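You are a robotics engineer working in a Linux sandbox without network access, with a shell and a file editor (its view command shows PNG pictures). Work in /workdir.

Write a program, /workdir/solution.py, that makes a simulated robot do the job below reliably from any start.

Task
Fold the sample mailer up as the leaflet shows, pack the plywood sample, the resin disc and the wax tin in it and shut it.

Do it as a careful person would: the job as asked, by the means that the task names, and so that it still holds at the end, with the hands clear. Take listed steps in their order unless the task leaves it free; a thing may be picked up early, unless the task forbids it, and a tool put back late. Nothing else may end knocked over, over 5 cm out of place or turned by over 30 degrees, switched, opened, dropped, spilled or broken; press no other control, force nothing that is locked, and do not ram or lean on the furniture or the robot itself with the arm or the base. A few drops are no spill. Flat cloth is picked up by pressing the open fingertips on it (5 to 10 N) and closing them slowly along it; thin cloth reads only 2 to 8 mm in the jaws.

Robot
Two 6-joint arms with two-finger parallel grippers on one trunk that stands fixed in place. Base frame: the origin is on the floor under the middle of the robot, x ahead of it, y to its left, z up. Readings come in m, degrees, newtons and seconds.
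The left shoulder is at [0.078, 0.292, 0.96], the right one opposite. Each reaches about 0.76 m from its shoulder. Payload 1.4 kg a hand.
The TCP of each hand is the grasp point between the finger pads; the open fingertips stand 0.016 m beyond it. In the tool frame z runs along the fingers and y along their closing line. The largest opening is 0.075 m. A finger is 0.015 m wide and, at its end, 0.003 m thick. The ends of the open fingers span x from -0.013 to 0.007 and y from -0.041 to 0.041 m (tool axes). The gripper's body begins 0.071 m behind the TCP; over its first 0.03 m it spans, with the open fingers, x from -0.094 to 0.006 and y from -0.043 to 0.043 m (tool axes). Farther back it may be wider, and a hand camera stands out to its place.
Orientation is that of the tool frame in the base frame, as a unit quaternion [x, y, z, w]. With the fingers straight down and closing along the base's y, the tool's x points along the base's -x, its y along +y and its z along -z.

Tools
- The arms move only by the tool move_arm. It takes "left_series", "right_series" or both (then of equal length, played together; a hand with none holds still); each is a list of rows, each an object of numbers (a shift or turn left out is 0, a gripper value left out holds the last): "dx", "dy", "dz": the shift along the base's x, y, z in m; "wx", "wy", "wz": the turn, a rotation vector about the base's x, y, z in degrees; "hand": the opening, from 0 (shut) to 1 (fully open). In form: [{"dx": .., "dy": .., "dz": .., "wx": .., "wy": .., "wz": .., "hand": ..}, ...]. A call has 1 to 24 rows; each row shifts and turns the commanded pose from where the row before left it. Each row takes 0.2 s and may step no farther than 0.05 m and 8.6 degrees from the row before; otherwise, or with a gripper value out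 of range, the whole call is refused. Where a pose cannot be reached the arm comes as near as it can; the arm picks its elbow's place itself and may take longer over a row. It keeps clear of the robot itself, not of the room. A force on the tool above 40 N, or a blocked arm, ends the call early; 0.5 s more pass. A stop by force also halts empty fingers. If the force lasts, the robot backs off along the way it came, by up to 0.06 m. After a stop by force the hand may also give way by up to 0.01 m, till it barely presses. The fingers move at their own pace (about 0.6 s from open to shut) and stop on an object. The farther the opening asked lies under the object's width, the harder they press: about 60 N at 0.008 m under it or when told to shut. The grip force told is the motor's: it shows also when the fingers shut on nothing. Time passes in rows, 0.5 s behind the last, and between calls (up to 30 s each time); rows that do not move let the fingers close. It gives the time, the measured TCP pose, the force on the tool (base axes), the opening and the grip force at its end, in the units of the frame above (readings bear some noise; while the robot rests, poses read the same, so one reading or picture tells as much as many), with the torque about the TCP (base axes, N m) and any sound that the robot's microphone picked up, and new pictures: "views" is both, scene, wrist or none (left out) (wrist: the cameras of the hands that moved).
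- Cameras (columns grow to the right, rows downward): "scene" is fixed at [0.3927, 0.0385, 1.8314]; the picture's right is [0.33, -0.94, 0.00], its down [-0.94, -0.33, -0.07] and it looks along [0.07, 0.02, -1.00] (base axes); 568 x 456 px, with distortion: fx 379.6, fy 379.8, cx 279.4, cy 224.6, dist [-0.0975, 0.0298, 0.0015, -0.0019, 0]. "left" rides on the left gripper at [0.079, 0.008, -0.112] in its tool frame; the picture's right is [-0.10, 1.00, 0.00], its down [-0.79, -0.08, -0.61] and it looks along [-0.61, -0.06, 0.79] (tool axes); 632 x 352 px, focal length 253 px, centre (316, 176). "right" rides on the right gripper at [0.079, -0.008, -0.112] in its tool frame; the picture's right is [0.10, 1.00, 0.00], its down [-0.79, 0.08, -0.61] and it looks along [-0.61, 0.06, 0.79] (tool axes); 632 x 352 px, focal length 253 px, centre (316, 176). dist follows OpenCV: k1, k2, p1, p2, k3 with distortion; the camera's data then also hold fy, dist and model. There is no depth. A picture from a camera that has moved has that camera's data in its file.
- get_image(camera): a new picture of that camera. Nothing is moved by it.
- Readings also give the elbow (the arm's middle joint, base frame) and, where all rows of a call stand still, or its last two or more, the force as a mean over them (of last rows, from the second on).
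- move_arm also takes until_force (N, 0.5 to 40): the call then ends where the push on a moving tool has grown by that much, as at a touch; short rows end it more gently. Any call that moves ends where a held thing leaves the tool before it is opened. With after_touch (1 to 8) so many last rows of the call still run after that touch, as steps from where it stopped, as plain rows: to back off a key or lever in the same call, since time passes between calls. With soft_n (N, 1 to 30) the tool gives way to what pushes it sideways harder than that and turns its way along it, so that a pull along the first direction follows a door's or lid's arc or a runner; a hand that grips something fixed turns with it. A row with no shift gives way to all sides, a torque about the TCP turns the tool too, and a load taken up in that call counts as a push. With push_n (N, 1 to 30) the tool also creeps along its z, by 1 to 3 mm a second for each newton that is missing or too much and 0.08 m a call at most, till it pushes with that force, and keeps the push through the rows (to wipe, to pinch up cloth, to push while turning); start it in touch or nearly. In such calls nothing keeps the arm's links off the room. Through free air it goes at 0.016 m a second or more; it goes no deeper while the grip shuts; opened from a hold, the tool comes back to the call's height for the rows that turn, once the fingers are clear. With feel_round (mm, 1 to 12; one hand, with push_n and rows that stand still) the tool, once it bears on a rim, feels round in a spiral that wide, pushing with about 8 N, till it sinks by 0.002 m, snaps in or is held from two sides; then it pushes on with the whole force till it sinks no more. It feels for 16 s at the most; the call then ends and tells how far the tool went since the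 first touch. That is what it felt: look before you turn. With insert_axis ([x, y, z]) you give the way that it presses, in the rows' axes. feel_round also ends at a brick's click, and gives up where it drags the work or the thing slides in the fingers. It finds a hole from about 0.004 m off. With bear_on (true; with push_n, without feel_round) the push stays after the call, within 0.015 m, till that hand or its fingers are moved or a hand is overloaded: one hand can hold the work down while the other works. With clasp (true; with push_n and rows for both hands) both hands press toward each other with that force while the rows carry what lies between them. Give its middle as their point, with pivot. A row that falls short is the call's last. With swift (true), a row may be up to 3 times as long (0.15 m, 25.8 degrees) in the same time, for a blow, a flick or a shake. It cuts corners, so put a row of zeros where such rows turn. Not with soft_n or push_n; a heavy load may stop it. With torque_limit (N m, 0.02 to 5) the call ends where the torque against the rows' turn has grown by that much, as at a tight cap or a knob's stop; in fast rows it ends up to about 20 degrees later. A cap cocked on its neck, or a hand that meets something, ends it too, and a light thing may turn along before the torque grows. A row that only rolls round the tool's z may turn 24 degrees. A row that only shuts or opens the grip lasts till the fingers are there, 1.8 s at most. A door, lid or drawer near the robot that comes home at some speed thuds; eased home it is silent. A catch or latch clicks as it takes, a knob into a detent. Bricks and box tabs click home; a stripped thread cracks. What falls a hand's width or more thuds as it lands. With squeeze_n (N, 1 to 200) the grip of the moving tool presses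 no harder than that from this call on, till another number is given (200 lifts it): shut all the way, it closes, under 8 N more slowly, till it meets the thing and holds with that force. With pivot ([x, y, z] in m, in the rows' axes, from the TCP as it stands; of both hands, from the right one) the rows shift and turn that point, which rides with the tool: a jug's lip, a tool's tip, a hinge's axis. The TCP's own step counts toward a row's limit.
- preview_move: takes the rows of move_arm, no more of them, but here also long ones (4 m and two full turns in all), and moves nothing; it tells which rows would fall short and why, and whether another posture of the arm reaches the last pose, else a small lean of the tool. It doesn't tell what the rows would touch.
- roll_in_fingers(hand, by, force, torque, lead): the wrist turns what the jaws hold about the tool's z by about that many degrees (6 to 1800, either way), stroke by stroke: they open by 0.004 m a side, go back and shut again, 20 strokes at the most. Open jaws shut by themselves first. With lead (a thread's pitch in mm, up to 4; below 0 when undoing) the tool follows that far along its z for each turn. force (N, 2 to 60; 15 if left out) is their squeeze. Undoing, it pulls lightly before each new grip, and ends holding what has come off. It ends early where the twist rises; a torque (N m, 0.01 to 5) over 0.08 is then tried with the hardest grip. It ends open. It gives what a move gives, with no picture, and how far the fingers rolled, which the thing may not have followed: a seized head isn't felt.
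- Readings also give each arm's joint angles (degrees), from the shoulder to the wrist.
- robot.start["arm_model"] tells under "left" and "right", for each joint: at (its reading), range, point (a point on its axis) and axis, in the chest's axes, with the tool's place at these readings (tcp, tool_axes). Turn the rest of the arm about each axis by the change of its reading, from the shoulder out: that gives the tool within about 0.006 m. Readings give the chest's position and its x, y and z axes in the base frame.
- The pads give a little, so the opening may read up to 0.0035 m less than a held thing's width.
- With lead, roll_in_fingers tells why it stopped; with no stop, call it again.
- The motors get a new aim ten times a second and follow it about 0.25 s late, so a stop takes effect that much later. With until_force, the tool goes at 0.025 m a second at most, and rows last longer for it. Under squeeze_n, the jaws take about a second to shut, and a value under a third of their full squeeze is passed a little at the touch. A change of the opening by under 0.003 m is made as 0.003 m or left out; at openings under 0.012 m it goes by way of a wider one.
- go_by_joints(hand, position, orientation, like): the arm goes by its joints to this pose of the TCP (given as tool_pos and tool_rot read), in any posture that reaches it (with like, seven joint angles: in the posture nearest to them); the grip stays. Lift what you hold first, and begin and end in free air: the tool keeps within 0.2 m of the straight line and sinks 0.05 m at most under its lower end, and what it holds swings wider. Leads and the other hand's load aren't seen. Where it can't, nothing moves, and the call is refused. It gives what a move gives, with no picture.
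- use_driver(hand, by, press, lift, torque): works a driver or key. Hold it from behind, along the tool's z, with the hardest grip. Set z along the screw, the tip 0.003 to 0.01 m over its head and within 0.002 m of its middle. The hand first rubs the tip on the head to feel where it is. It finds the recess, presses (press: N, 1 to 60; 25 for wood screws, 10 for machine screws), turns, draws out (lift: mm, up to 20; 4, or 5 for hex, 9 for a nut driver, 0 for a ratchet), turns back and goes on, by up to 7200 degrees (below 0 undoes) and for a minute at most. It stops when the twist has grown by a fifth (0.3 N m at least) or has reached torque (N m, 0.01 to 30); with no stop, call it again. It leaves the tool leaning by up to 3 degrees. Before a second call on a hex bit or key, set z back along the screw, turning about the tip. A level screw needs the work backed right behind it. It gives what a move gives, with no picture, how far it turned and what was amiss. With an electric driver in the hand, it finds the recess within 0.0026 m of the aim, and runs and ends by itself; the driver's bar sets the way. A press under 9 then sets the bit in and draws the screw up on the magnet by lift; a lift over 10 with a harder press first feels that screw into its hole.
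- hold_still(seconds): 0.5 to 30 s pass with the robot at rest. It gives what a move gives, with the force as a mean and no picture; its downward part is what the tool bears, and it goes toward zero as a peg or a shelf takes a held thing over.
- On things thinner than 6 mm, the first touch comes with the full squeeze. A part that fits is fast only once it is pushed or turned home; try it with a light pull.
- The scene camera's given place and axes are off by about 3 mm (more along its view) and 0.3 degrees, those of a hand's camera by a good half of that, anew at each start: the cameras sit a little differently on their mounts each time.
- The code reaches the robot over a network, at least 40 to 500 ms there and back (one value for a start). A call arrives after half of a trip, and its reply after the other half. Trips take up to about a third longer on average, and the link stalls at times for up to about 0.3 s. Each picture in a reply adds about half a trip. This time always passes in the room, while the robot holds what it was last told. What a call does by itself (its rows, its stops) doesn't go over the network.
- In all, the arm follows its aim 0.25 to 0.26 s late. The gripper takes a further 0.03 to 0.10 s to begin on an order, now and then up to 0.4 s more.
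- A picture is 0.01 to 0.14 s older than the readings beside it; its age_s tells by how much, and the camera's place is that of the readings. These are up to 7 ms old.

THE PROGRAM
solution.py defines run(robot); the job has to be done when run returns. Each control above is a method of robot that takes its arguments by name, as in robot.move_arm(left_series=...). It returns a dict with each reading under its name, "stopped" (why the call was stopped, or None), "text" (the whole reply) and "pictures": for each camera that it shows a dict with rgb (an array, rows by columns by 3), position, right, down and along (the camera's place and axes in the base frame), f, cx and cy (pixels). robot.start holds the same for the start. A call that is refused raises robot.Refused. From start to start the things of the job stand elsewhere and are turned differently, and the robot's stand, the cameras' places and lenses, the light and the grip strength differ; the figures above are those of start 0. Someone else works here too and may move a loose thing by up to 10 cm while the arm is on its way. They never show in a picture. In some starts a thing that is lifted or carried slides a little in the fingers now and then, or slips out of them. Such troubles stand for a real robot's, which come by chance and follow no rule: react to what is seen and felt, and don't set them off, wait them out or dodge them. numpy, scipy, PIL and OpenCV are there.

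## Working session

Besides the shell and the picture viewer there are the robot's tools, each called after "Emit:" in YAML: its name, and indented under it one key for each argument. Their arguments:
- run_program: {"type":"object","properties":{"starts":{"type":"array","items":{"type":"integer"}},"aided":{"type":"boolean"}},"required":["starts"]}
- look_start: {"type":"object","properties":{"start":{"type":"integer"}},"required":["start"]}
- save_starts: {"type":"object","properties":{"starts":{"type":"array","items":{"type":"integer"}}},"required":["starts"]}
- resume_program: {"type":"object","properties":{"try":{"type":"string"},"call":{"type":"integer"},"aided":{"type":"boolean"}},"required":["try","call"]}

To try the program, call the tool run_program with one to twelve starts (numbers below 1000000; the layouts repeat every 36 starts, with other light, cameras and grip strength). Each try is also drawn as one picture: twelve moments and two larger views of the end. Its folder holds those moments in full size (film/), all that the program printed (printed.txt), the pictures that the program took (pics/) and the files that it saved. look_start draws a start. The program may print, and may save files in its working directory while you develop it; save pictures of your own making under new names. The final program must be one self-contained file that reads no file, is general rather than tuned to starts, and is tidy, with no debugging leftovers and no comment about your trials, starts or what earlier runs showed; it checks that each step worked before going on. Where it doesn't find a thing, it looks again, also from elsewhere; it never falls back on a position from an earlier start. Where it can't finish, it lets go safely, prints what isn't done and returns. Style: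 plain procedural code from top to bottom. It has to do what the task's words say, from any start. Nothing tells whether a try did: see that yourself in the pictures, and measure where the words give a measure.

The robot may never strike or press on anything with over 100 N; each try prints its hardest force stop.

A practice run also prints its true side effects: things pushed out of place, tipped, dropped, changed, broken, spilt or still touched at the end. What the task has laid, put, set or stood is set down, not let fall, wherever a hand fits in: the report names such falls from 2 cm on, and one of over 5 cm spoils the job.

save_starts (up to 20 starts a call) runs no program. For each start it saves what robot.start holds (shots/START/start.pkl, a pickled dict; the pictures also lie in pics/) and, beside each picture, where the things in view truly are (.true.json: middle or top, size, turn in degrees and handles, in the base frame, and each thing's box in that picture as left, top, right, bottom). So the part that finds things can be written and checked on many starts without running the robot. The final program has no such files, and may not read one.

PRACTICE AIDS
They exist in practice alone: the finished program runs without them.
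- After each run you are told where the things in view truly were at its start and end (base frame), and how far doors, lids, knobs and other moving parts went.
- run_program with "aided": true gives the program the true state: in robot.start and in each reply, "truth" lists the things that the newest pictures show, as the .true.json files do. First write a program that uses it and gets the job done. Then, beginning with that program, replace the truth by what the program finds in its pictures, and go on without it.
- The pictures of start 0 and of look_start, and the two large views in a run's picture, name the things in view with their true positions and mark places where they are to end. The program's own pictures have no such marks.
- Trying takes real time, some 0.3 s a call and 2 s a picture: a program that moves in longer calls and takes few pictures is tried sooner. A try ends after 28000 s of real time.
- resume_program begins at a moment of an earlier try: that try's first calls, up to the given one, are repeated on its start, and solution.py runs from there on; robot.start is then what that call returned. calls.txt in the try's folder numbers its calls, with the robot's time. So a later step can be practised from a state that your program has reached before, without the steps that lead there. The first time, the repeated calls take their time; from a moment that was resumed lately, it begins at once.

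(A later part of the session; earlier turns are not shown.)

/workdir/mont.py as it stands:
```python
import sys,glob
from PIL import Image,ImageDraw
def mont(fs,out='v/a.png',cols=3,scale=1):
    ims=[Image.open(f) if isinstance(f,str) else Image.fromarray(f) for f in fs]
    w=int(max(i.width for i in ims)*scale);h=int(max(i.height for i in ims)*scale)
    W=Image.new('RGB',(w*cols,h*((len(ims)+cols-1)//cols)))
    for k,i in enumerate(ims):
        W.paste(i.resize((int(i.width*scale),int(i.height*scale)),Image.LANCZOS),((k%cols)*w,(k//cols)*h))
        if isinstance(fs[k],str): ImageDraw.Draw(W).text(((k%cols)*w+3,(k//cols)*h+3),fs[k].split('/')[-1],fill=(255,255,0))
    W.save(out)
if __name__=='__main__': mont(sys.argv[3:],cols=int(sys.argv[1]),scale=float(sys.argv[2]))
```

```bash
cd /workdir && cat src/a_model.py src/b_see.py
```

```text
import cv2
import numpy as np
from scipy.spatial.transform import Rotation

# Lengths are in mm and angles in degrees. The mailer's own frame has its origin on the table under the middle of
# the bottom panel, x along the box (left end negative), y towards the lid and z up.
TABLE = 740.0
CARD = 2.6
HANDS = ("left", "right")
SIDE = {"left": 1, "right": -1}
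DOWN = np.diag([-1.0, 1.0, -1.0])
TIP = np.array([1.0, 0.0, 14.0])
FINGER_END = np.array([[x, y, z] for z, xs, ys in ((14, (-5, 7), (0, 2.3)), (-12, (-25.6, 7.7), (0, 6.4)))
                       for x in xs for y in ys])
RANGE = np.array([[-148, 173], [-88, 118], [16, 175], [-88, 88], [2, 178], [-118, 118]], float)
S = {}


class Trouble(Exception):
    pass


def turn(vector):
    """Rotation matrix of a rotation vector."""
    angle = np.radians(np.sqrt(np.dot(vector, vector)))
    if angle < 1e-9:
        return np.eye(3)
    x, y, z = np.radians(vector) / angle
    k = np.array([[0, -z, y], [z, 0, -x], [-y, x, 0]])
    return np.eye(3) + np.sin(angle) * k + (1 - np.cos(angle)) * k @ k


def turn_between(a, b):
    return np.degrees(Rotation.from_matrix(b @ a.T).as_rotvec())


def wrap(angle):
    return (angle + 180) % 360 - 180


def sin(angle):
    return np.sin(np.radians(angle))


def cos(angle):
    return np.cos(np.radians(angle))


# ---------------------------------------------------------------- the arms

def forward(hand, q):
    """TCP position, tool axes, and a point and the axis of each joint."""
    s = SIDE[hand]
    points = np.array([[60, 0, 919], [80, 0, 960], [80, 0, 1224], [325, 0, 1284], [325, 0, 1210], [325, 0, 1175],
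                       [281, 0, 1043.7]]) + [0, 300 * s, 0]
    axes = np.array([[0, 0, -s], [0, 1, 0], [0, 1, 0], [0, 1, 0], [s, 0, 0], [0, 0, s]], float)
    tool = DOWN
    for j, angle in enumerate(q - np.array([0, 0, 90, 90, 90, 0])):
        r = turn(axes[j] * angle)
        points[j + 1:] = points[j] + (points[j + 1:] - points[j]) @ r.T
        axes[j + 1:] = axes[j + 1:] @ r.T
        tool = r @ tool
    return points[6], tool, points[:6], axes


def inverse(hand, position, tool):
    """Joint angles for a TCP pose; the elbow comes out under its range where the pose is too far away."""
    s = SIDE[hand]
    wrist = position - tool @ [44, 0, 166.3] - [60, 300 * s, 960]
    bearing = np.degrees(np.arctan2(wrist[1], wrist[0]))
    pitch, lean, roll = Rotation.from_matrix(turn([0, 0, -bearing]) @ tool @ DOWN).as_euler("YXZ", degrees=True)
    out, up = np.hypot(wrist[0], wrist[1]) + 74 * sin(pitch) - 20, wrist[2] + 74 * cos(pitch)
    bend = np.degrees(np.arccos(np.clip((out ** 2 + up ** 2 - 264 ** 2 - 252.24 ** 2) / (2 * 264 * 252.24), -1, 1)))
    shoulder = np.degrees(np.arctan2(out, up) - np.arctan2(252.24 * sin(bend), 264 + 252.24 * cos(bend)))
    elbow = bend + 13.76
    return np.array([-s * bearing, shoulder, elbow, 180 + pitch - shoulder - elbow, 90 + s * lean, s * roll])


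def hand_hulls(opening):
    """Convex pieces of the gripper, in the tool frame."""
    sections = [(14, -5, 2.3), (-12, -25.6, 6.4), (-60, -60, 24), (-71, -80, 24)]
    pieces = [np.array([[x, y, z] for x in (-94, 6) for y in (-45, 45) for z in (-71, -101)], float)]
    for s in (1, -1):
        for pair in (sections[:2], sections[1:]):
            pieces.append(np.array([[x, s * (opening / 2 + y), z] for z, back, thick in pair
                                    for x in (back, 6) for y in (0, thick)], float))
    return pieces


# ---------------------------------------------------------------- the mailer

def die_cut():
    """Each panel's parent, a point and the axis of its crease, and its outline when flat."""
    notch = [(-11 * cos(a), -104 + 11 * sin(a)) for a in range(0, 181, 30)]
    panels = {
        "bottom": (None, None, None, [(-98.2, -46.5), (98.2, -46.5), (98.2, 46.5), (-98.2, 46.5)]),
        "front": ("bottom", (0, -46.5), (-1, 0), [(-94.8, -104), *notch, (94.8, -104), (94.8, -46.5), (-94.8, -46.5)]),
        "back": ("bottom", (0, 46.5), (1, 0), [(-94.8, 46.5), (94.8, 46.5), (94.8, 104.5), (-94.8, 104.5)]),
        "lid": ("back", (0, 104.5), (1, 0), [(-87, 104.5), (87, 104.5), (87, 194.3), (-87, 194.3)]),
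        "flap": ("lid", (0, 194.3), (1, 0), [(-81, 194.3), (81, 194.3), (81, 226), (78, 236), (71, 243), (61, 246),
                                             (-61, 246), (-71, 243), (-78, 236), (-81, 226)])}
    ear = [(94.8, 50), (135.5, 50), (135.5, 87), (112, 102), (94.8, 102)]
    wing = [(87, 107), (100, 112), (113, 121), (126, 135), (135.5, 150), (135.5, 171), (87, 187)]
    for hand in HANDS:
        s = -SIDE[hand]
        for name, parent, crease, outline in [
                ("front ear", "front", 94.8, [(x, -y) for x, y in ear[::-1]]),
                ("back ear", "back", 94.8, ear),
                ("wing", "lid", 87, wing),
                ("outer", "bottom", 98.2, [(98.2, -47.5), (156.2, -47.5), (156.2, 47.5), (98.2, 47.5)]),
                ("top", hand + " outer", 156.2, [(156.2, -44), (163.1, -44), (163.1, 44), (156.2, 44)]),
                ("inner", hand + " top", 163.1, [(163.1, -43.5), (219, -41), (219, 41), (163.1, 43.5)])]:
            panels[hand + " " + name] = (parent, (s * crease, 0), (0, -s), [(s * x, y) for x, y in outline[::s]])
    return {name: (parent, point and np.array([*point, CARD / 2]), axis and np.array([*axis, 0.0]),
                   np.array([[x, y, CARD / 2] for x, y in outline]))
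            for name, (parent, point, axis, outline) in panels.items()}


PANELS = die_cut()
CREASES = list(PANELS)[1:]


def panel_frames(angles):
    """For each panel the turn and shift that take it from flat to folded, in the mailer's frame."""
    frames = {"bottom": (np.eye(3), np.zeros(3))}
    for name in CREASES:
        parent, point, axis, _ = PANELS[name]
        r, (above, shift) = turn(axis * angles.get(name, 0.0)), frames[parent]
        frames[name] = (above @ r, above @ (point - r @ point) + shift)
    return frames


def edge_samples():
    """Points along all panels' edges, the outward direction at each, and the panel's number."""
    points, normals, owners = [], [], []
    for k, (_, _, _, outline) in enumerate(PANELS.values()):
        for a, b in zip(outline, np.roll(outline, -1, 0)):
            length = np.linalg.norm(b - a)
            count = max(1, int(length / 4))
            for i in range(count):
                points.append(a + (b - a) * (i + 0.5) / count)
                normals.append(np.array([b[1] - a[1], a[0] - b[0], 0]) / length)
                owners.append(k)
    return np.array(points), np.array(normals), np.array(owners)


def carried_by(crease):
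    """Which panels move when this crease is bent."""
    names = {crease}
    for name in CREASES:
        if PANELS[name][0] in names:
            names.add(name)
    return np.array([name in names for name in PANELS])


EDGE, EDGE_NORMAL, EDGE_PANEL = edge_samples()
CARRIED = np.array([carried_by(name)[EDGE_PANEL] for name in CREASES])


# ---------------------------------------------------------------- seeing
# One state vector, with its covariance, holds the mailer's pose and creases, the offsets of each arm's joints, the
# errors of the cameras' mounts, and the play that is new in each picture. Every picture refines it.

POSE = slice(0, 3)
FOLDS = slice(3, 19)
OFFSETS = {"left": slice(19, 25), "right": slice(25, 31)}
MOUNT = {"left": slice(31, 37), "right": slice(37, 43), "scene": slice(43, 49)}
PLAY = slice(49, 55)


def start_state():
    spread = np.zeros(55)
    spread[POSE], spread[FOLDS], spread[PLAY] = (10, 10, 3), 0.3, (0.3, 0.3, 0.3, 0.6, 0.6, 0.6)
    spread[MOUNT["scene"]] = 0.3, 0.3, 0.3, 3, 3, 4
    for hand in HANDS:
        spread[OFFSETS[hand]] = 0.5, 0.5, 0.7, 2, 2, 2.5
        spread[MOUNT[hand]] = 0.2, 0.2, 0.2, 1.6, 1.6, 1.6
    S.update(x=np.zeros(55), cov=np.diag(spread ** 2), grey={})


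def folds():
    return dict(zip(CREASES, S["x"][FOLDS]))


def reset(index, value, spread):
    S["x"][index] = value
    S["cov"][index, :] = S["cov"][:, index] = 0
    S["cov"][index, index] = spread ** 2


def expect(angles, spread):
    """Says where creases should stand now, and how sure that is."""
    for name, angle in angles.items():
        reset(FOLDS.start + CREASES.index(name), angle, spread)


def may_have_slid(distance, angle):
    S["cov"][POSE, POSE] += np.diag([distance, distance, angle]) ** 2


def mailer_frame():
    x, y, yaw = S["x"][POSE]
    return turn([0, 0, yaw]), np.array([x, y, TABLE])


def joints(hand):
    return np.delete(np.array(S["reply"][hand + "_joint angles"], float), 2)


def read_pose(hand):
    reply = S["reply"]
    return np.array(reply[hand + "_tool_pos"]) * 1000, Rotation.from_quat(reply[hand + "_tool_rot"]).as_matrix()


def true_arm(hand):
    """The arm as it truly stands: its reading, put right by the joints' offsets."""
    position, tool = read_pose(hand)
    plain, plain_tool, _, _ = forward(hand, joints(hand))
    true, true_tool, points, axes = forward(hand, joints(hand) + S["x"][OFFSETS[hand]])
    return position + true - plain, true_tool @ plain_tool.T @ tool, points, axes


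def camera(name, picture):
    """Where the camera truly is, and the twists (state index, axis, point) by which the state moves it."""
    axes = np.array([picture["right"], picture["down"], picture["along"]], float).T
    place, mount, twists = np.array(picture["position"]) * 1000, S["x"][MOUNT[name]], []
    if name in HANDS:
        position, tool = read_pose(name)
        true, true_tool, points, joint_axes = true_arm(name)
        play = S["x"][PLAY]
        r = turn(play[:3]) @ true_tool @ tool.T
        place, axes = true + play[3:] + r @ (place - position), r @ axes
        twists += [(OFFSETS[name].start + j, joint_axes[j], points[j]) for j in range(6)]
        twists += [(PLAY.start + j, np.eye(3)[j % 3], true if j < 3 else None) for j in range(6)]
    twists += [(MOUNT[name].start + j, axes[:, j % 3], place if j < 3 else None) for j in range(6)]
    return {"place": place + axes @ mount[3:], "axes": axes @ turn(mount[:3]), "twists": twists,
            "f": np.array([picture["f"], picture.get("fy", picture["f"])]),
            "centre": np.array([picture["cx"], picture["cy"]]), "dist": picture.get("dist"),
            "shape": picture["rgb"].shape[:2]}


def project(cam, points):
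    local = (points - cam["place"]) @ cam["axes"]
    flat = local[..., :2] / np.maximum(local[..., 2:], 5.0)
    if cam["dist"] is not None:
        k1, k2, p1, p2, k3 = cam["dist"]
        x, y = flat[..., 0], flat[..., 1]
        r2 = np.minimum(x * x + y * y, 1.6)
        gain = 1 + k1 * r2 + k2 * r2 ** 2 + k3 * r2 ** 3
        flat = np.stack([x * gain + 2 * p1 * x * y + p2 * (r2 + 2 * x * x),
                         y * gain + p1 * (r2 + 2 * y * y) + 2 * p2 * x * y], -1)
    return flat * cam["f"] + cam["centre"]


def sample(image, pixels):
    pixels = np.clip(pixels, -9000, 9000).astype(np.float32)
    return cv2.remap(image, pixels[..., 0], pixels[..., 1], cv2.INTER_LINEAR, borderValue=np.nan)


def paint(mask, cam, points, convex=True):
    """Fills the picture of a polygon, or of a convex body, as far as it lies before the camera."""
    depth = (points - cam["place"]) @ cam["axes"][:, 2] - 10
    kept = []
    for i in range(len(points)):
        if depth[i] >= 0:
            kept.append(points[i])
        for j in range(i) if convex else [(i + 1) % len(points)]:
            if depth[i] * depth[j] < 0:
                kept.append(points[i] + (points[j] - points[i]) * depth[i] / (depth[i] - depth[j]))
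    if len(kept) > 2:
        pixels = np.round(np.clip(project(cam, np.array(kept)), -20000, 20000) * 4).astype(np.int32)
        cv2.fillPoly(mask, [cv2.convexHull(pixels) if convex else pixels], 1, shift=2)


def robot_mask(name, cam):
    """The pixels that the robot's own arms may cover."""
    mask = np.zeros(cam["shape"], np.uint8)
    ball = np.array([[x, y, z] for x in (-1, 0, 1) for y in (-1, 0, 1) for z in (-1, 0, 1) if (x + y + z) % 2], float)
    ball /= np.linalg.norm(ball, axis=1)[:, None]
    for hand in HANDS:
        position, tool, points, _ = true_arm(hand)
        for piece in hand_hulls(S["reply"][hand + "_opening"] * 1000):
            paint(mask, cam, position + (piece + (hand != name) * 3 * np.sign(piece - piece.mean(0))) @ tool.T)
        if hand != name:
            rods = [(points[1], points[2], 55), (points[2], points[3], 55), (points[3], points[4], 70),
                    (points[4], position + tool @ [-44, 0, -110], 50),
                    (position + tool @ [0, 0, -125], position + tool @ [85, 0, -118], 22)]
            for a, b, radius in rods:
                paint(mask, cam, np.vstack([a + radius * ball, b + radius * ball]))
    if name in HANDS:
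        mask[255:, 170:470] = 1
    else:
        paint(mask, cam, np.array([[x, y, z] for x in (-130, 125) for y in (-400, 400) for z in (860, 920)], float))
    return cv2.dilate(mask, np.ones((9, 9) if name in HANDS else (3, 3))) > 0


def tint(rgb):
    """How much redder than blue each pixel is: the same in light and in shade."""
    soft = cv2.GaussianBlur(rgb.astype(np.float32), (0, 0), 0.7)
    return np.log((soft[..., 0] + 2) / (soft[..., 2] + 2)), soft.max(-1)


def card_map(name, rgb, hidden):
    """1 on card, 0 on the grey table, NaN behind the robot."""
    colour, light = tint(rgb)
    if name not in S["grey"]:
        counts = np.histogram(colour[~hidden & (light > 50)], np.arange(-0.4, 1.4, 0.01))[0].astype(float)
        counts = cv2.GaussianBlur(counts[None], (0, 0), 2.5)[0]
        S["grey"][name] = -0.395 + 0.01 * np.argmax(counts[:-38] * counts[38:])
    card = np.clip((colour - S["grey"][name]) / 0.38, 0, 1).astype(np.float32)
    card[light < 18] = 0
    card[hidden] = np.nan
    return card


def outline(cam):
    """The points of the mailer's outline in this view: places, pixels, outward directions, sample numbers."""
    r, origin = mailer_frame()
    frames = [(r @ a, r @ b + origin) for a, b in panel_frames(folds()).values()]
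    mask = np.zeros(cam["shape"], np.uint8)
    for (a, b), (_, _, _, corners) in zip(frames, PANELS.values()):
        for face in (-CARD / 2, CARD / 2):
            paint(mask, cam, (corners + [0, 0, face]) @ a.T + b, convex=False)
    turns, shifts = np.array([a for a, _ in frames])[EDGE_PANEL], np.array([b for _, b in frames])[EDGE_PANEL]
    points = np.einsum("nij,nj->ni", turns, EDGE) + shifts
    outward, face = np.einsum("nij,nj->ni", turns, EDGE_NORMAL), turns[:, :, 2]
    pixels = project(cam, points)
    along = project(cam, points + np.cross(face, outward)) - pixels
    stride = np.linalg.norm(along, axis=1) + 1e-9
    normals = np.c_[along[:, 1], -along[:, 0]] / stride[:, None]
    normals *= np.sign(((project(cam, points + outward) - pixels) * normals).sum(1))[:, None]
    points = points + face * CARD / 2 * np.sign(((project(cam, points + face) - pixels) * normals).sum(1))[:, None]
    pixels = project(cam, points)
    beyond = sample(mask.astype(np.float32), pixels[:, None] + normals[:, None] * np.array([2.5, 5])[:, None])
    seen = np.flatnonzero((beyond.max(1) < 0.3) & ((points - cam["place"]) @ cam["axes"][:, 2] > 25) & (stride > 0.1))
    return points[seen], pixels[seen], normals[seen], seen


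def slopes(cam, points, pixels, normals, seen):
    """How far each outline point moves along its direction, in pixels, for each element of the state."""
    gradient = np.stack([((project(cam, points + 0.1 * e) - pixels) * normals).sum(1) / 0.1 for e in np.eye(3)], 1)
    r, origin = mailer_frame()
    frames = panel_frames(folds())
    table = np.zeros((len(points), len(S["x"])))
    table[:, :2] = gradient[:, :2]
    table[:, 2] = np.radians(np.cross(points - origin, gradient)[:, 2])
    for k, name in enumerate(CREASES):
        (a, b), (_, point, axis, _) = frames[name], PANELS[name]
        lever = points - origin - r @ (a @ point + b)
        table[:, FOLDS.start + k] = np.radians(np.cross(lever, gradient) @ (r @ a @ axis)) * CARRIED[k, seen]
    for index, axis, point in cam["twists"]:
        table[:, index] = -(gradient @ axis if point is None else np.radians(np.cross(points - point, gradient) @ axis))
    return table


def find_edges(card, pixels, normals, reach):
    """The nearest step from card to no card along each direction, within reach: its distance and strength."""
    steps = np.arange(-reach.max() - 2, reach.max() + 2.1, 0.5)
    profile = sample(card, pixels[:, None] + steps[None, :, None] * normals[:, None])
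    drop, steps = np.nan_to_num(profile[:, :-8] - profile[:, 8:]), steps[4:-4]
    best = (drop * (abs(steps) <= reach[:, None]) * (1 - 0.3 * abs(steps) / reach[:, None])).argmax(1)
    strength = drop[np.arange(len(best)), best] * (abs(steps[best]) <= reach)
    weight = np.clip(drop - 0.6 * strength[:, None], 0, 1) * (abs(np.arange(len(steps)) - best[:, None]) < 7)
    return (weight * steps).sum(1) / (weight.sum(1) + 1e-9), strength


def refine(name, picture, card, prior, reaches):
    """Fits the state to the picture's edges. Returns the information matrix and the matched share and count."""
    inverse_cov = np.linalg.inv(S["cov"])
    information, share, count = inverse_cov, 0.0, 0
    for limit in reaches:
        cam = camera(name, picture)
        points, pixels, normals, seen = outline(cam)
        if len(seen) < 8:
            return inverse_cov, 0.0, 0
        table = slopes(cam, points, pixels, normals, seen)
        reach = np.clip(2.5 * np.sqrt(((table @ S["cov"]) * table).sum(1)) + 2, 3, limit)
        gap, strength = find_edges(card, pixels, normals, reach)
        found, step = strength > 0.35, np.zeros(len(prior))
        for _ in range(4):
            weight = found * 0.3 / (1 + ((gap - table @ step) / np.maximum(0.8, reach / 4)) ** 2)
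            information = inverse_cov + table.T @ (table * weight[:, None])
            step = np.linalg.solve(information, table.T @ (weight * gap) + inverse_cov @ (prior - S["x"]))
        S["x"] = S["x"] + step
        visible = np.isfinite(sample(card, pixels[:, None] + normals[:, None] * np.array([-3, 3])[:, None]).sum(1))
        count = int((found & (abs(gap - table @ step) < 1.8)).sum())
        share = count / max(1, visible.sum())
    return information, share, count


def rough_aim(name, picture, card):
    """A first guess at a wrist's offsets, from a search for the turn that puts card inside the outline."""
    cam = camera(name, picture)
    points, pixels, normals, seen = outline(cam)
    table = slopes(cam, points, pixels, normals, seen)[:, OFFSETS[name]][:, 3:]
    guesses = np.stack(np.meshgrid(*[np.arange(-7, 7.1, 1.0)] * 3), -1).reshape(-1, 3)
    moved = pixels + (guesses @ table.T)[..., None] * normals
    score = np.nansum(sample(card, moved - 6 * normals) - sample(card, moved + 6 * normals), 1)
    S["x"][OFFSETS[name]][3:] += guesses[np.argmax(score - 0.2 * (guesses ** 2).sum(1))]


def sight_fingers(hand, picture):
    """Finds how the camera sits on its mount, from where the open fingers show in its picture."""
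    dark = -np.log(cv2.GaussianBlur(picture["rgb"].astype(np.float32).mean(2), (0, 0), 0.6) + 8)
    position, tool, _, _ = true_arm(hand)
    shift = S["x"][MOUNT[hand]][3:]
    for reach in (10.0, 7.0, 4.0, 3.0, 2.0):
        cam, points, normals = camera(hand, picture), [], []
        for side in (1, -1):
            corners = position + (FINGER_END + [0, S["reply"][hand + "_opening"] * 500, 0]) * [1, side, 1] @ tool.T
            pixels = project(cam, corners)
            ring = cv2.convexHull(pixels.astype(np.float32), returnPoints=False)[:, 0]
            for i, j in zip(ring, np.roll(ring, -1)):
                run, length = pixels[j] - pixels[i], np.linalg.norm(pixels[j] - pixels[i])
                count = max(1, int(length / 3)) if min(i, j) < 4 else 0
                points += [corners[i] + (corners[j] - corners[i]) * (k + 0.5) / count for k in range(count)]
                normals += [np.array([run[1], -run[0]]) / length] * count
        points, normals = np.array(points), np.array(normals)
        pixels = project(cam, points)
        table = np.stack([((project(cam, points - axis) - pixels) * normals).sum(1) for axis in cam["axes"].T], 1)
        gap, strength = find_edges(dark, pixels, normals, np.full(len(points), reach))
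        weight = (strength > 0.15) / (1 + (gap / (reach / 2)) ** 2)
        shift += np.linalg.solve(table.T @ (table * weight[:, None]) + 0.2 * np.eye(3),
                                 table.T @ (weight * gap) - 0.2 * shift)
    for j in range(3):
        reset(MOUNT[hand].start + 3 + j, shift[j], 0.5 if weight.mean() > 0.5 else 1.6)


def use_picture(name, picture):
    """Refines the state from one picture; says which share of the outline in view lay where it should."""
    first = name not in S["grey"]
    for j, spread in enumerate((0.3, 0.3, 0.3, 0.6, 0.6, 0.6)):
        reset(PLAY.start + j, 0.0, spread)
    if first and name in HANDS:
        sight_fingers(name, picture)
    card = card_map(name, picture["rgb"], robot_mask(name, camera(name, picture)))
    prior = S["x"].copy()
    if first and name in HANDS:
        rough_aim(name, picture, card)
    information, share, count = refine(name, picture, card, prior, (24, 18, 13, 9, 6, 4, 3, 3))
    if share < 0.5 or count < 20:
        S["x"] = prior
        if first:
            del S["grey"][name]
        return 0.0
    S["cov"] = np.linalg.inv(information)
    return share
```

```bash
cd /workdir && cat src/c_move.py src/e_slide.py src/z_debug.py exp.py build.sh
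```

```text
# ---------------------------------------------------------------- moving
# A pose is (TCP position, tool axes, opening), truly, in the base frame.

def take(reply):
    S["reply"] = reply
    return reply


def command_for(hand, position, tool):
    """The pose to ask for so that the hand truly gets to this one."""
    q = inverse(hand, position, tool)
    return forward(hand, q - S["x"][OFFSETS[hand]])[:2]


def aimed(hand):
    """The true pose that the hand was last sent to."""
    position, tool, opening = S["sent"][hand]
    return (*forward(hand, inverse(hand, position, tool) + S["x"][OFFSETS[hand]])[:2], opening)


def margin(hand, pose):
    """Degrees left to the nearest joint limit at this pose."""
    q = inverse(hand, pose[0], pose[1]) - S["x"][OFFSETS[hand]]
    return min((q - RANGE[:, 0]).min(), (RANGE[:, 1] - q).min())


def move(speed=150.0, **paths):
    """Takes one hand or both through their lists of poses, in step."""
    options = {key: paths.pop(key) for key in list(paths) if key not in HANDS}
    rows = {hand: [] for hand in paths}
    for k in range(max(len(path) for path in paths.values())):
        legs, count = {}, 1.0
        for hand, path in paths.items():
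            position, tool, opening = path[min(k, len(path) - 1)]
            position, tool = command_for(hand, position, tool)
            shift, spin = position - S["sent"][hand][0], turn_between(S["sent"][hand][1], tool)
            count = max(count, np.linalg.norm(shift) / (0.2 * speed), np.linalg.norm(spin) / 8.4)
            legs[hand], S["sent"][hand] = (shift, spin, opening), (position, tool, opening)
        count = int(np.ceil(count - 1e-6))
        for hand, (shift, spin, opening) in legs.items():
            values = [*(shift / count / 1000), *(spin / count), min(1.0, opening / 75)]
            rows[hand] += [dict(zip(("dx", "dy", "dz", "wx", "wy", "wz", "hand"), map(float, values)))] * count
    for first in range(0, max(len(series) for series in rows.values()), 24):
        reply = take(S["robot"].move_arm(**{hand + "_series": series[first:first + 24]
                                            for hand, series in rows.items()}, **options))
        if reply["stopped"] or "out of reach" in reply["text"]:
            for hand in HANDS:
                S["sent"][hand] = (*read_pose(hand), S["sent"][hand][2])
            return False
    return True


def shifted(pose, shift):
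    return pose[0] + shift, pose[1], pose[2]


def touch_down(hand, depth=22.0):
    """Lowers the hand till it bears on something; returns how far that is below where it was."""
    top = aimed(hand)
    move(speed=15, until_force=8, **{hand: [shifted(top, [0, 0, -depth])]})
    return top[0][2] - true_arm(hand)[0][2]


def held(heading, lean=0.0, toward=0.0):
    """Tool axes: the camera looks along heading, and the hand leans from upright towards a direction."""
    return turn([-lean * sin(toward), lean * cos(toward), 0]) @ turn([0, 0, heading]) @ DOWN


def at(hand, tip, tool, opening=0.0, finger=0):
    """A pose given in the mailer's frame as for the right hand, mirrored for the left.

    tip is the place of the middle between the fingertips, or, with finger, of the pad's end on that side."""
    position = np.array(tip, float) - tool @ (TIP + [0, finger * opening / 2, 0])
    if hand == "left":
        position, tool = position * [-1, 1, 1], np.diag([-1.0, 1, 1]) @ tool @ np.diag([1.0, -1, 1])
    r, origin = mailer_frame()
    return origin + r @ position, r @ tool, opening


def tip_of(hand, finger=0):
    """Where the fingertip is now, in the terms of at()."""
    position, tool, _, _ = true_arm(hand)
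    r, origin = mailer_frame()
    side = -SIDE[hand]
    tip = position + tool @ (TIP + [0, side * finger * S["reply"][hand + "_opening"] * 500, 0])
    return r.T @ (tip - origin) * [side, 1, 1]


def look(*names):
    """Takes new pictures and refines the state from them; returns the best share of outline that was matched."""
    best = 0.0
    for name in names:
        picture = S["robot"].get_image(camera=name)["pictures"][name]
        S["pictures"][name] = picture
        best = max(best, use_picture(name, picture))
    return best


def balls(hand, pose):
    """The hand and forearm as balls: centre and radius."""
    position, tool, _ = pose
    points = forward(hand, inverse(hand, position, tool))[2]
    local = np.array([[-3, 0, 0, 14], [-14, 0, -40, 26], [-20, 22, -86, 30], [-20, -22, -86, 30], [-68, 22, -86, 30],
                      [-68, -22, -86, 30], [-44, 0, -130, 40], [30, 0, -125, 18], [78, 0, -120, 22]], float)
    links = [[*points[4], 45], [*(points[3] + points[4]) / 2, 45]]
    links += [[*(points[3] + (points[2] - points[3]) * k / 5), 45] for k in range(6)]
    return np.vstack([np.c_[position + local[:, :3] @ tool.T, local[:, 3]], links])


def apart(a, b):
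    return (np.linalg.norm(a[:, None, :3] - b[:, :3], axis=2) - a[:, 3:] - b[:, 3]).min()


def reachable(hand, pose):
    """Whether the arm gets to this pose with its joints off their limits and its wrist off the chest."""
    if margin(hand, pose) < 5:
        return False
    wrist = balls(hand, pose)[:11]
    beyond = np.maximum(0, np.c_[wrist[:, 0] - 125, abs(wrist[:, 1]) - 400, abs(wrist[:, 2] - 890) - 30])
    return (np.linalg.norm(beyond, axis=1) - wrist[:, 3]).min() > 25


# ---------------------------------------------------------------- sliding the flat blank

def placed(pose, points):
    """Where points of the blank lie in the base frame when it has this pose."""
    return np.asarray(points, float)[..., :2] @ turn([0, 0, pose[2]])[:2, :2].T + pose[:2]


def pressing(hand, point, height):
    """Shut fingers on a point, the hand leaning towards its shoulder."""
    bearing = np.degrees(np.arctan2(point[1] - 300 * SIDE[hand], point[0] - 60))
    tool = held(bearing, 22, bearing + 180 - 25 * SIDE[hand])
    return np.array([*point, TABLE + height]) - tool @ TIP, tool, 0.0


def press_points(path):
    """A point of the blank for each hand that it can press on all along this path, or None."""
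    spots = [(x, y) for x in (-190, -130, -65, 0, 65, 130, 190) for y in (-15, 15)]
    spots += [(x, y) for x in (-65, 0, 65) for y in (-72, 75, 150)] + [(-45, 215), (45, 215)]
    tracks = {hand: [] for hand in HANDS}
    for hand in HANDS:
        for spot in spots:
            track = np.array([placed(pose, spot) for pose in path])
            poses = [pressing(hand, point, 0) for point in track]
            if track[:, 0].min() > S["edge"] + 20 and all(reachable(hand, pose) for pose in poses):
                tracks[hand].append((spot, [balls(hand, pose) for pose in poses]))
    best, choice = 0, None
    for left, left_balls in tracks["left"]:
        for right, right_balls in tracks["right"]:
            span = min(260, np.hypot(left[0] - right[0], left[1] - right[1]))
            gap = min(90, *map(apart, left_balls, right_balls))
            if span > 110 and gap > 35 and span * gap > best:
                best, choice = span * gap, {"left": left, "right": right}
    return choice


def slide_along(path):
    """Slides the blank along as much of the path as both hands can follow in one stroke."""
    for end in range(len(path), 1, -1):
        spots = press_points(path[:end])
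        if spots:
            break
    else:
        raise Trouble("the hands cannot reach the blank")

    def over(poses, height):
        return {hand: [pressing(hand, placed(pose, spots[hand]), height[hand]) for pose in poses] for hand in HANDS}

    print(spots, end, len(path))
    move(**over(path[:1], dict.fromkeys(HANDS, 60)))
    move(**over(path[:1], dict.fromkeys(HANDS, 15)))
    level = {hand: 15 - touch_down(hand) - 2 for hand in HANDS}
    say(f'touched {level}', 'left', 'right')
    move(speed=30, **over(path[:1], level))
    say('pressed', 'left', 'right')
    for k in range(1, end, 2):
        move(speed=90, **over(path[k:k + 2], level), **S['opt'])
        say(f'slid {path[k + 1]}', 'left', 'right')
    move(**over(path[end - 1:end], dict.fromkeys(HANDS, 60)))
    for hand in HANDS:
        S["sent"][hand] = (*read_pose(hand), 0.0)
    S["x"][POSE] = path[end - 1]
    may_have_slid(8, 3)


# ==== development only
import pickle, copy, time, os
np.set_printoptions(precision=1, suppress=True, linewidth=220)
LOG=[]; MOVES=[]; T0=time.time()
SHORT={'front wall':'front','back wall':'back','lid':'lid','tuck flap':'flap'}
for _h in HANDS:
    SHORT.update({_h+' '+a:_h+' '+b for a,b in (('front ear','front ear'),('back ear','back ear'),('lid wing','wing'),('outer wall','outer'),('wall top','top'),('inner wall','inner'))})
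def abbr(n): return ''.join(w[0] for w in n.split()).upper() if ' ' in n else n
def truth_of(r):
    T={t['name']:t for t in (r.get('truth') or [])}
    return T,{SHORT[k[14:]]:t['now'] for k,t in T.items() if k[14:] in SHORT}
def say(tag,*hands,**kw):
    r=S['reply']; T,A=truth_of(r); m=T.get('sample mailer')
    print(f"#{S.get('n',0)} {r['time']:.0f}s/{time.time()-T0:.0f} {tag}",*[f"{h[0].upper()} {tip_of(h,kw.get('finger',0))} F{np.array(r[h+'_force'])} o{r[h+'_opening']*1000:.0f}" for h in hands],
          ' '.join(f"{abbr(k)}={A[k]:.1f}" for k in CREASES if k in A and abs(A[k])>=0.3), (f"M{np.array(m['centre'])*1000} {m['yaw']:.0f} t{m['tilt']}" if m else ''),flush=True)
def est(tag=''):
    sd=np.sqrt(np.diag(S['cov']))[FOLDS]
    print('   est',tag,S['x'][POSE],' '.join(f"{abbr(k)}={a:.0f}~{s:.0f}" for (k,a),s in zip(folds().items(),sd) if abs(a)>=2),flush=True)
_take=take
def take(reply):
    S['n']=S.get('n',0)+1
    extra=[x for x in reply['text'].split('\n') if not x.startswith(('left_','right_','time','chest','stops so far')) and 'joints allow' not in x]
    if any('as much as was asked' in x for x in extra): pass
    elif extra or reply['stopped']: print('   !!',S['n'],[x[:260] for x in extra] or reply['stopped'],flush=True)
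    MOVES.append((S['n'],copy.deepcopy(S['sent']),{k:v for k,v in reply.items() if k!='pictures'},S['x'].copy()))
    return _take(reply)
_use=use_picture
def use_picture(name,picture):
    S['n']=S.get('n',0)+1
    before=(S['x'].copy(),S['cov'].copy(),dict(S['grey']))
    share=_use(name,picture)
    LOG.append(dict(n=S['n'],name=name,picture=picture,reply={k:v for k,v in S['reply'].items() if k!='pictures'},before=before,x=S['x'].copy(),share=share))
    if share<0.7: print('   pic',S['n'],name,round(share,2))
    return share
def checkpoint():
    pickle.dump({k:v for k,v in S.items() if k!='robot'},open(f"state_{S['n']}.pkl",'wb')); print('   checkpoint',S['n'],flush=True)
def restore(robot,path):
    S.update(pickle.load(open(path,'rb'))); S['robot']=robot; S['reply']=dict(S['reply'],**{k:v for k,v in robot.start.items() if k!='pictures'}) if 'left_tool_pos' in robot.start else S['reply']
def aided_start(robot):
    start_state(); S.update(robot=robot,reply=robot.start,pictures={},n=0)
    S['sent']={h:(*read_pose(h),75.0) for h in HANDS}
    m=truth_of(robot.start)[0]['sample mailer']
    for j,v in enumerate([m['centre'][0]*1000,m['centre'][1]*1000,m['yaw']]): reset(j,v,0.6)
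def snap(*names):
    for n in names:
        r=S['robot'].get_image(camera=n); S['n']+=1
        if 'truth' in r: S['reply']=dict(S['reply'],truth=r['truth'])
def run(robot):
    try: experiment(robot)
    finally: pickle.dump(LOG,open('log.pkl','wb')); pickle.dump(MOVES,open('moves.pkl','wb'))
def sync():
    """aided: take mailer pose and folds from the truth"""
    T,A=truth_of(S['reply']); m=T.get('sample mailer')
    if m:
        for j,v in enumerate([m['centre'][0]*1000,m['centre'][1]*1000,m['yaw']]): reset(j,v,0.6)
    expect(A,0.5)
OTHER={'left':'right','right':'left'}
def bear(hand,n=14):
    take(S['robot'].move_arm(**{hand+'_series':[{}]*5},push_n=n,bear_on=True)); S['sent'][hand]=(*read_pose(hand),S['sent'][hand][2]); say('bear',hand)


def experiment(robot):
    restore(robot,'/workdir/runs/024_start15/state_51.pkl'); H=held(120,24,-45)
    move(right=[at('right',(-20,0,30),H,0),at('right',(40,112,30),H,0),at('right',(40,112,8),H,0)]); bear('right')
    T=held(90,35,-20); P=lambda r,a,T=T:at('left',(87+r*cos(a),150,3+r*sin(a)),T,0)
    move(left=[at('left',(150,150,60),T,0),P(62,1)]); look('left'); move(left=[P(42,2)],speed=40); say('under','left')
    last=0
    for a,wait in ((120,0),(120,0),(120,0),(120,5),(120,10),(120,25)):
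        move(left=[P(37,b) for b in range(last,a+1,20)]+[P(37,a)],speed=150)
        if wait: take(robot.hold_still(seconds=wait))
        say(f'{a} {wait}','left')
        last=40
        move(left=[P(37,b) for b in range(a,last,-20)]+[P(37,last)],speed=150); say(f'  back','left')
    move(left=[P(65,50),P(65,120),P(37,120)])
    for a in (50,25):
        move(left=[P(37,b) for b in range(110,a,-20)]+[P(37,a)],speed=150); say(f'rev {a}','left')
        move(left=[P(37,b) for b in range(a,110,20)]+[P(37,110)],speed=150); say(f'  back','left')
#!/bin/bash
# build.sh exp.py : development build
cd /workdir; cat src/[a-y]_*.py src/z_debug.py $1 > solution.py; python3 -m py_compile solution.py && date
```

View /workdir/start0/pics/000_scene.png

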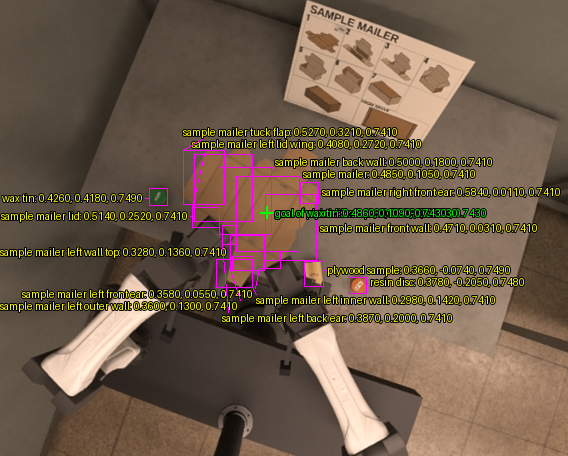

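```bash
cd /workdir && cat chk.py dev.py util.py && ls runs runs/026_start15 v && cat runs/026_start15/printed.txt | cut -c1-220 | tail -40; cat shots/15/*scene*.true.json shots/15/pics/*scene*.true.json 2>/dev/null | head -c 5000
```

```text
# offline clearance checks
exec(open('/workdir/dev.py').read())
from scipy.spatial import cKDTree, ConvexHull
def hull_pts(P,step=5):
    out=[]
    for tri in ConvexHull(P,qhull_options='QJ').simplices:
        a,b,c=P[tri]; n=int(max(np.linalg.norm(a-b),np.linalg.norm(a-c),np.linalg.norm(b-c))/step)+1
        for i in range(n+1):
            for j in range(n+1-i): out.append(a+(b-a)*i/n+(c-a)*j/n)
    out=np.array(out); return out[np.unique(np.round(out/3),axis=0,return_index=True)[1]]
_HP={}
def hand_pts(op):
    op=round(op/3)*3
    if op not in _HP:
        H=hand_hulls(op); _HP[op]=(hull_pts(H[0],7),np.vstack([hull_pts(h,4) for h in H[1:]]))
    return _HP[op]
def line(a,b,r,n=10): return np.c_[np.linspace(a,b,n),np.full(n,r)]
def arm_spheres(hand,pose):
    p,t,op=pose; q=inverse(hand,p,t); _,_,J,_=forward(hand,q); body,fing=hand_pts(op); s=SIDE[hand]
    L=lambda v:p+t@np.array(v,float)
    return {'finger':np.c_[p+fing@t.T,np.zeros(len(fing))],'body':np.c_[p+body@t.T,np.zeros(len(body))],
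      'motor':line(L([-44,0,-125]),J[4],38),'cam':line(L([0,0,-130]),L([85,8*s,-120]),16),'wrist':line(J[4],J[3],45),'fore':line(J[2],J[3],42,20),'upper':line(J[1],J[2],45,20)}
def gap(A,B):
    if A[0,3]==0 and B[0,3]==0: return cKDTree(A[:,:3]).query(B[:,:3])[0].min()
    return cKDTree(A[:,:3]).query(B[:,:3])[0].min()-A[0,3]-B[0,3]
def hands_gap(pl,pr):
    A,B=arm_spheres('left',pl),arm_spheres('right',pr)
    return min((gap(a,b),ka,kb) for ka,a in A.items() for kb,b in B.items())
def chest_gap(hand,pose):
    A=arm_spheres(hand,pose); best=[]
    for k,a in A.items():
        if k in('upper',): continue
        d=np.maximum(0,np.maximum(np.array([-130,-400,860])-a[:,:3],a[:,:3]-[125,400,920])); best.append(((np.linalg.norm(d,axis=1)-a[:,3]).min(),k))
    return min(best)
def table_gap(hand,pose):
    return min(((a[:,2]-a[:,3]).min()-TABLE,k) for k,a in arm_spheres(hand,pose).items() if k!='finger')
def panel_gaps(hand,pose,angles,limit=10):
    r,o=mailer_frame(); F=panel_frames(angles); out={}
    A=arm_spheres(hand,pose)
    for n,(a,b) in F.items():
        poly=PANELS[n][3][:,:2]; e=np.roll(poly,-1,0)-poly; nn=np.c_[e[:,1],-e[:,0]]/np.linalg.norm(e,axis=1)[:,None]
        if n=='front': poly=poly[[0,-3,-2,-1]]; e=np.roll(poly,-1,0)-poly; nn=np.c_[e[:,1],-e[:,0]]/np.linalg.norm(e,axis=1)[:,None]
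        for k,P in A.items():
            l=((P[:,:3]-o)@r-b)@a
            d2=((l[:,None,:2]-poly)*nn).sum(2).max(1); dz=abs(l[:,2]-CARD/2)-CARD/2
            d=np.where((d2<0)&(dz<0),np.maximum(d2,dz),np.hypot(np.maximum(d2,0),np.maximum(dz,0)))-P[:,3]
            if d.min()<limit: out[n+'/'+k]=round(float(d.min()))
    return out
def place(x,y,yaw):
    start_state(); S['x'][POSE]=x,y,yaw
def report(tag,angles=None,**poses):
    txt=tag+': '
    for h,p in poses.items():
        q=inverse(h,p[0],p[1]); m=np.minimum(q-RANGE[:,0],RANGE[:,1]-q); c=chest_gap(h,p); t=table_gap(h,p)
        txt+=f"{h[0].upper()} m{m.min():.0f}(j{m.argmin()+1})"+(f" chest{c[0]:.0f}{c[1]}" if c[0]<60 else '')+(f" table{t[0]:.0f}{t[1]}" if t[0]<30 else '')+' '
        if angles is not None: txt+=str(panel_gaps(h,p,angles))+' '
    if len(poses)==2:
        g=hands_gap(poses['left'],poses['right']); txt+=f"hands {g[0]:.0f} {g[1]}-{g[2]}"
    print(txt)
import glob,pickle,sys,os,time
from PIL import Image
exec(''.join(open(f).read() for f in sorted(glob.glob('/workdir/src/[a-y]_*.py'))))
np.set_printoptions(precision=1,suppress=True,linewidth=220)
from mont import mont
import util
from fit0 import true_pose
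def overlay(name,pic,k=1):
    cam=camera(name,pic); im=pic['rgb'].copy(); m=robot_mask(name,cam); im[m]=im[m]*0.7+np.array([0,0,50])
    im=cv2.resize(im,None,fx=k,fy=k,interpolation=cv2.INTER_CUBIC)
    for u in outline(cam)[1]: cv2.circle(im,tuple(np.round((u+.5)*k-.5).astype(int)),1,(0,255,255),-1)
    return im
import json,pickle,numpy as np,cv2
from PIL import Image
def truth(s):
    T={}
    for c in ['scene','left','right']:
        for t in json.load(open(f'shots/{s}/pics/000_{c}.true.json'))['things']: T[t['name']]=t
    return T
def start(s): return pickle.load(open(f'shots/{s}/start.pkl','rb'))
def project(cam,P):
    P=np.asarray(P,float); d=P-np.array(cam['position'])
    z=d@np.array(cam['along']); x=d@np.array(cam['right'])/z; y=d@np.array(cam['down'])/z
    if cam.get('dist') is not None:
        k1,k2,p1,p2,k3=cam['dist']; r2=x*x+y*y; g=1+k1*r2+k2*r2**2+k3*r2**3
        x,y=x*g+2*p1*x*y+p2*(r2+2*x*x),y*g+p1*(r2+2*y*y)+2*p2*x*y
    return np.stack([cam['f']*x+cam['cx'],cam.get('fy',cam['f'])*y+cam['cy']],-1)
def rect(cam,c,yaw,xr,yr,res,z=0.743):
    xs=np.arange(xr[0],xr[1],res); ys=np.arange(yr[1],yr[0],-res)
    X,Y=np.meshgrid(xs,ys); a=np.radians(yaw)
    P=np.stack([c[0]+X*np.cos(a)-Y*np.sin(a),c[1]+X*np.sin(a)+Y*np.cos(a),np.full_like(X,z)],-1)
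    uv=project(cam,P).astype(np.float32)
    return cv2.remap(cam['rgb'],uv[...,0],uv[...,1],cv2.INTER_CUBIC)
runs:
003_start1
004_start1
004_start15
005_start15
006_start15
007_start15
008_start15
009_start15
010_start15
011_start15
012_start15
013_start15
014_start15
015_start14
016_start14
017_start14
018_start14
019_start14
020_start14
021_start14
022_start14
023_start14
024_start13
024_start15
024_start30
025_start15
026_start15

runs/026_start15:
calls.txt
film
film.png
log.pkl
moves.pkl
pics
printed.txt
solution.py

v:
a.png
b.png
blank.npy
m0.png
m1.png
m2.png
m3.png
ri.npy
#53 66s/9 bear R [ 36.7 111.3   2.8] F[-5.9 -5.6 15.1] o0 lid=0.3 LT=15.5 RBE=0.3 M[395.  78. 742.] -89 t0
#56 70s/20 under L [130.5 150.8   2. ] F[-5.2  2.2  0.6] o0 LW=10.0 LT=15.5 RBE=0.3 M[395.  78. 742.] -89 t0
#57 72s/26 120 0 L [ 72.4 150.1  33.3] F[2.6 2.2 0.1] o0 LW=112.7 LT=15.5 RBE=0.3 M[396.  78. 742.] -90 t0
#58 74s/29   back L [113.3 150.6  28.6] F[-7.4 -0.5  1.4] o0 LW=56.9 LT=15.5 RBE=0.4 M[396.  78. 742.] -90 t0
#59 76s/34 120 0 L [ 68.3 150.9  34.7] F[-1.8  1.9  1.5] o0 LW=117.8 LT=15.5 RBE=0.4 M[396.  78. 742.] -90 t0
#60 77s/38   back L [113.4 150.5  26.1] F[-1.3  0.1  2.2] o0 LW=61.3 LT=15.5 RBE=0.4 M[396.  78. 742.] -90 t0
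#61 79s/42 120 0 L [ 68.7 149.8  34.4] F[1.3 1.3 1.8] o0 LW=117.6 LT=15.5 RBE=0.4 M[396.  78. 742.] -90 t0
#62 81s/47   back L [114.1 150.1  26.1] F[-0.8 -0.5  1. ] o0 LW=63.9 LT=15.5 RBE=0.4 M[396.  78. 742.] -90 t0
#64 89s/61 120 5 L [ 67.9 151.3  36. ] F[-1.1  0.7  1.4] o0 LW=118.0 LT=15.5 RBE=0.4 M[396.  78. 742.] -90 t0
#65 90s/66   back L [113.2 150.8  27.7] F[-4.1  0.3  1.7] o0 LW=69.1 LT=15.5 RBE=0.4 M[396.  78. 742.] -90 t0
#67 103s/90 120 10 L [ 69.5 150.3  35.5] F[0.1 1.2 1.3] o0 LW=116.3 LT=15.5 RBE=0.4 RW=0.3 M[396.  79. 742.] -90 t0
#68 104s/95   back L [113.5 149.1  26.7] F[ 0.9 -0.3  1.1] o0 LW=69.1 LT=15.5 RBE=0.4 RW=0.3 M[396.  79. 742.] -90 t0
#70 132s/136 120 25 L [ 68.3 149.7  35.4] F[1.2 0.5 0. ] o0 LW=118.4 LT=15.5 RBE=0.4 RW=0.3 M[396.  79. 742.] -89 t0
#71 134s/139   back L [113.2 152.7  27.2] F[-5.7  0.8  1.4] o0 LW=70.0 LT=15.5 RBE=0.4 RW=0.3 M[396.  79. 742.] -89 t0
#73 137s/143 rev 50 L [106.5 149.6  31.9] F[0.5 0.2 1. ] o0 LW=50.5 LT=15.5 RBE=0.4 RW=0.3 M[396.  79. 742.] -89 t0
#74 138s/144   back L [ 71.4 148.1  38.1] F[-4.8  0.3  0. ] o0 LW=56.1 LT=15.5 RBE=0.4 RW=0.3 M[396.  79. 742.] -89 t0
#75 140s/147 rev 25 L [116.3 151.5  20.9] F[-5.1 -1.5  1.2] o0 LW=28.2 LT=15.5 RBE=0.4 RW=0.3 M[396.  79. 742.] -89 t0
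#76 142s/150   back L [ 71.3 149.4  36.7] F[ 0.7  0.  -0.4] o0 LW=50.5 LT=15.5 RBE=0.4 RW=0.3 M[396.  79. 742.] -89 t0
{"time_s": 0.0, "things": [{"name": "sample mailer", "centre": [0.393, 0.075, 0.741], "size": [0.196, 0.093, 0.003], "yaw": -89.0, "tilt": 0, "foot_top_z": [0.74, 0.743], "box": [231, 237, 299, 308]}, {"name": "plywood sample", "centre": [0.452, -0.227, 0.749], "size": [0.045, 0.07, 0.018], "yaw": -45.0, "tilt": 0, "foot_top_z": [0.74, 0.758], "box": [373, 311, 398, 342]}, {"name": "sample mailer inside", "top": [0.397, 0.075, 0.743], "size": [0.152, 0.066], "yaw": -89.0}, {"name": "resin disc", "centre": [0.531, -0.104, 0.748], "size": [0.044, 0.042, 0.016], "yaw": 92.0, "tilt": 0, "foot_top_z": [0.74, 0.756], "box": [353, 263, 371, 282]}, {"name": "wax tin", "centre": [0.273, 0.337, 0.749], "size": [0.048, 0.046, 0.018], "yaw": 83.0, "tilt": 0, "foot_top_z": [0.74, 0.758], "box": [153, 237, 173, 256]}, {"name": "sample mailer right front ear", "centre": [0.32, -0.041, 0.741], "handles": [[0.324, -0.055, 0.741]], "moves": "turns", "axis": [-1.0, -0.01, 0.0], "pivot": [0.318, -0.021, 0.741], "now": -0.0, "shut_open": [90.0, 0.0], "box": [285, 313, 303, 332]}, {"name": "sample mailer left front ear", "centre": [0.318, 0.189, 0.741], "handles": [[0.322, 0.204, 0.741]], "moves": "turns", "axis": [1.0, 0.01, 0.0], "pivot": [0.316, 0.169, 0.741], "now": -0.0, "shut_open": [90.0, 0.0], "box": [208, 257, 230, 281]}, {"name": "sample mailer left outer wall", "centre": [0.392, 0.202, 0.741], "moves": "turns", "axis": [1.0, 0.01, 0.0], "pivot": [0.392, 0.173, 0.741], "now": -0.0, "shut_open": [90.0, 0.0], "box": [213, 225, 253, 264]}, {"name": "sample mailer right outer wall", "centre": [0.394, -0.053, 0.741], "moves": "turns", "axis": [-1.0, -0.01, 0.0], "pivot":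 [0.394, -0.023, 0.741], "now": -0.0, "shut_open": [90.0, 0.0], "box": [293, 297, 311, 325]}, {"name": "sample mailer right wall top", "centre": [0.395, -0.085, 0.741], "moves": "turns", "axis": [-1.0, -0.01, 0.0], "pivot": [0.395, -0.081, 0.741], "now": -0.0, "shut_open": [90.0, 0.0]}, {"name": "sample mailer left wall top", "centre": [0.392, 0.235, 0.741], "moves": "turns", "axis": [1.0, 0.01, 0.0], "pivot": [0.392, 0.231, 0.741], "now": -0.0, "shut_open": [90.0, 0.0], "box": [212, 225, 235, 250]}, {"name": "sample mailer right inner wall", "centre": [0.395, -0.116, 0.741], "handles": [[0.395, -0.137, 0.741]], "moves": "turns", "axis": [-1.0, -0.01, 0.0], "pivot": [0.395, -0.088, 0.741], "now": -0.0, "shut_open": [90.0, 0.0], "box": [342, 303, 353, 324]}, {"name": "sample mailer front wall", "centre": [0.318, 0.074, 0.741], "moves": "turns", "axis": [-0.01, 1.0, 0.0], "pivot": [0.347, 0.074, 0.741], "now": 0.0, "shut_open": [90.0, 0.0], "box": [216, 265, 289, 325]}, {"name": "sample mailer left inner wall", "centre": [0.391, 0.266, 0.741], "handles": [[0.391, 0.287, 0.741]], "moves": "turns", "axis": [1.0, 0.01, 0.0], "pivot": [0.391, 0.238, 0.741], "now": -0.0, "shut_open": [90.0, 0.0], "box": [197, 217, 233, 249]}, {"name": "sample mailer left back ear", "centre": [0.466, 0.191, 0.741], "handles": [[0.462, 0.205, 0.741]], "moves": "turns", "axis": [1.0, 0.01, 0.0], "pivot": [0.468, 0.171, 0.741], "now": 0.0, "shut_open": [90.0, 0.0], "box": [251, 219, 267, 237]}, {"name": "sample mailer back wall", "centre": [0.469, 0.076, 0.741], "moves": "turns", "axis": [0.01, -1.0, 0.0], "pivot": [0.44, 0.075, 0.741], "now": -0.0, "shut_open": [90.0, 0.0], "box": [255, 222, 299, 263]}]}
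```

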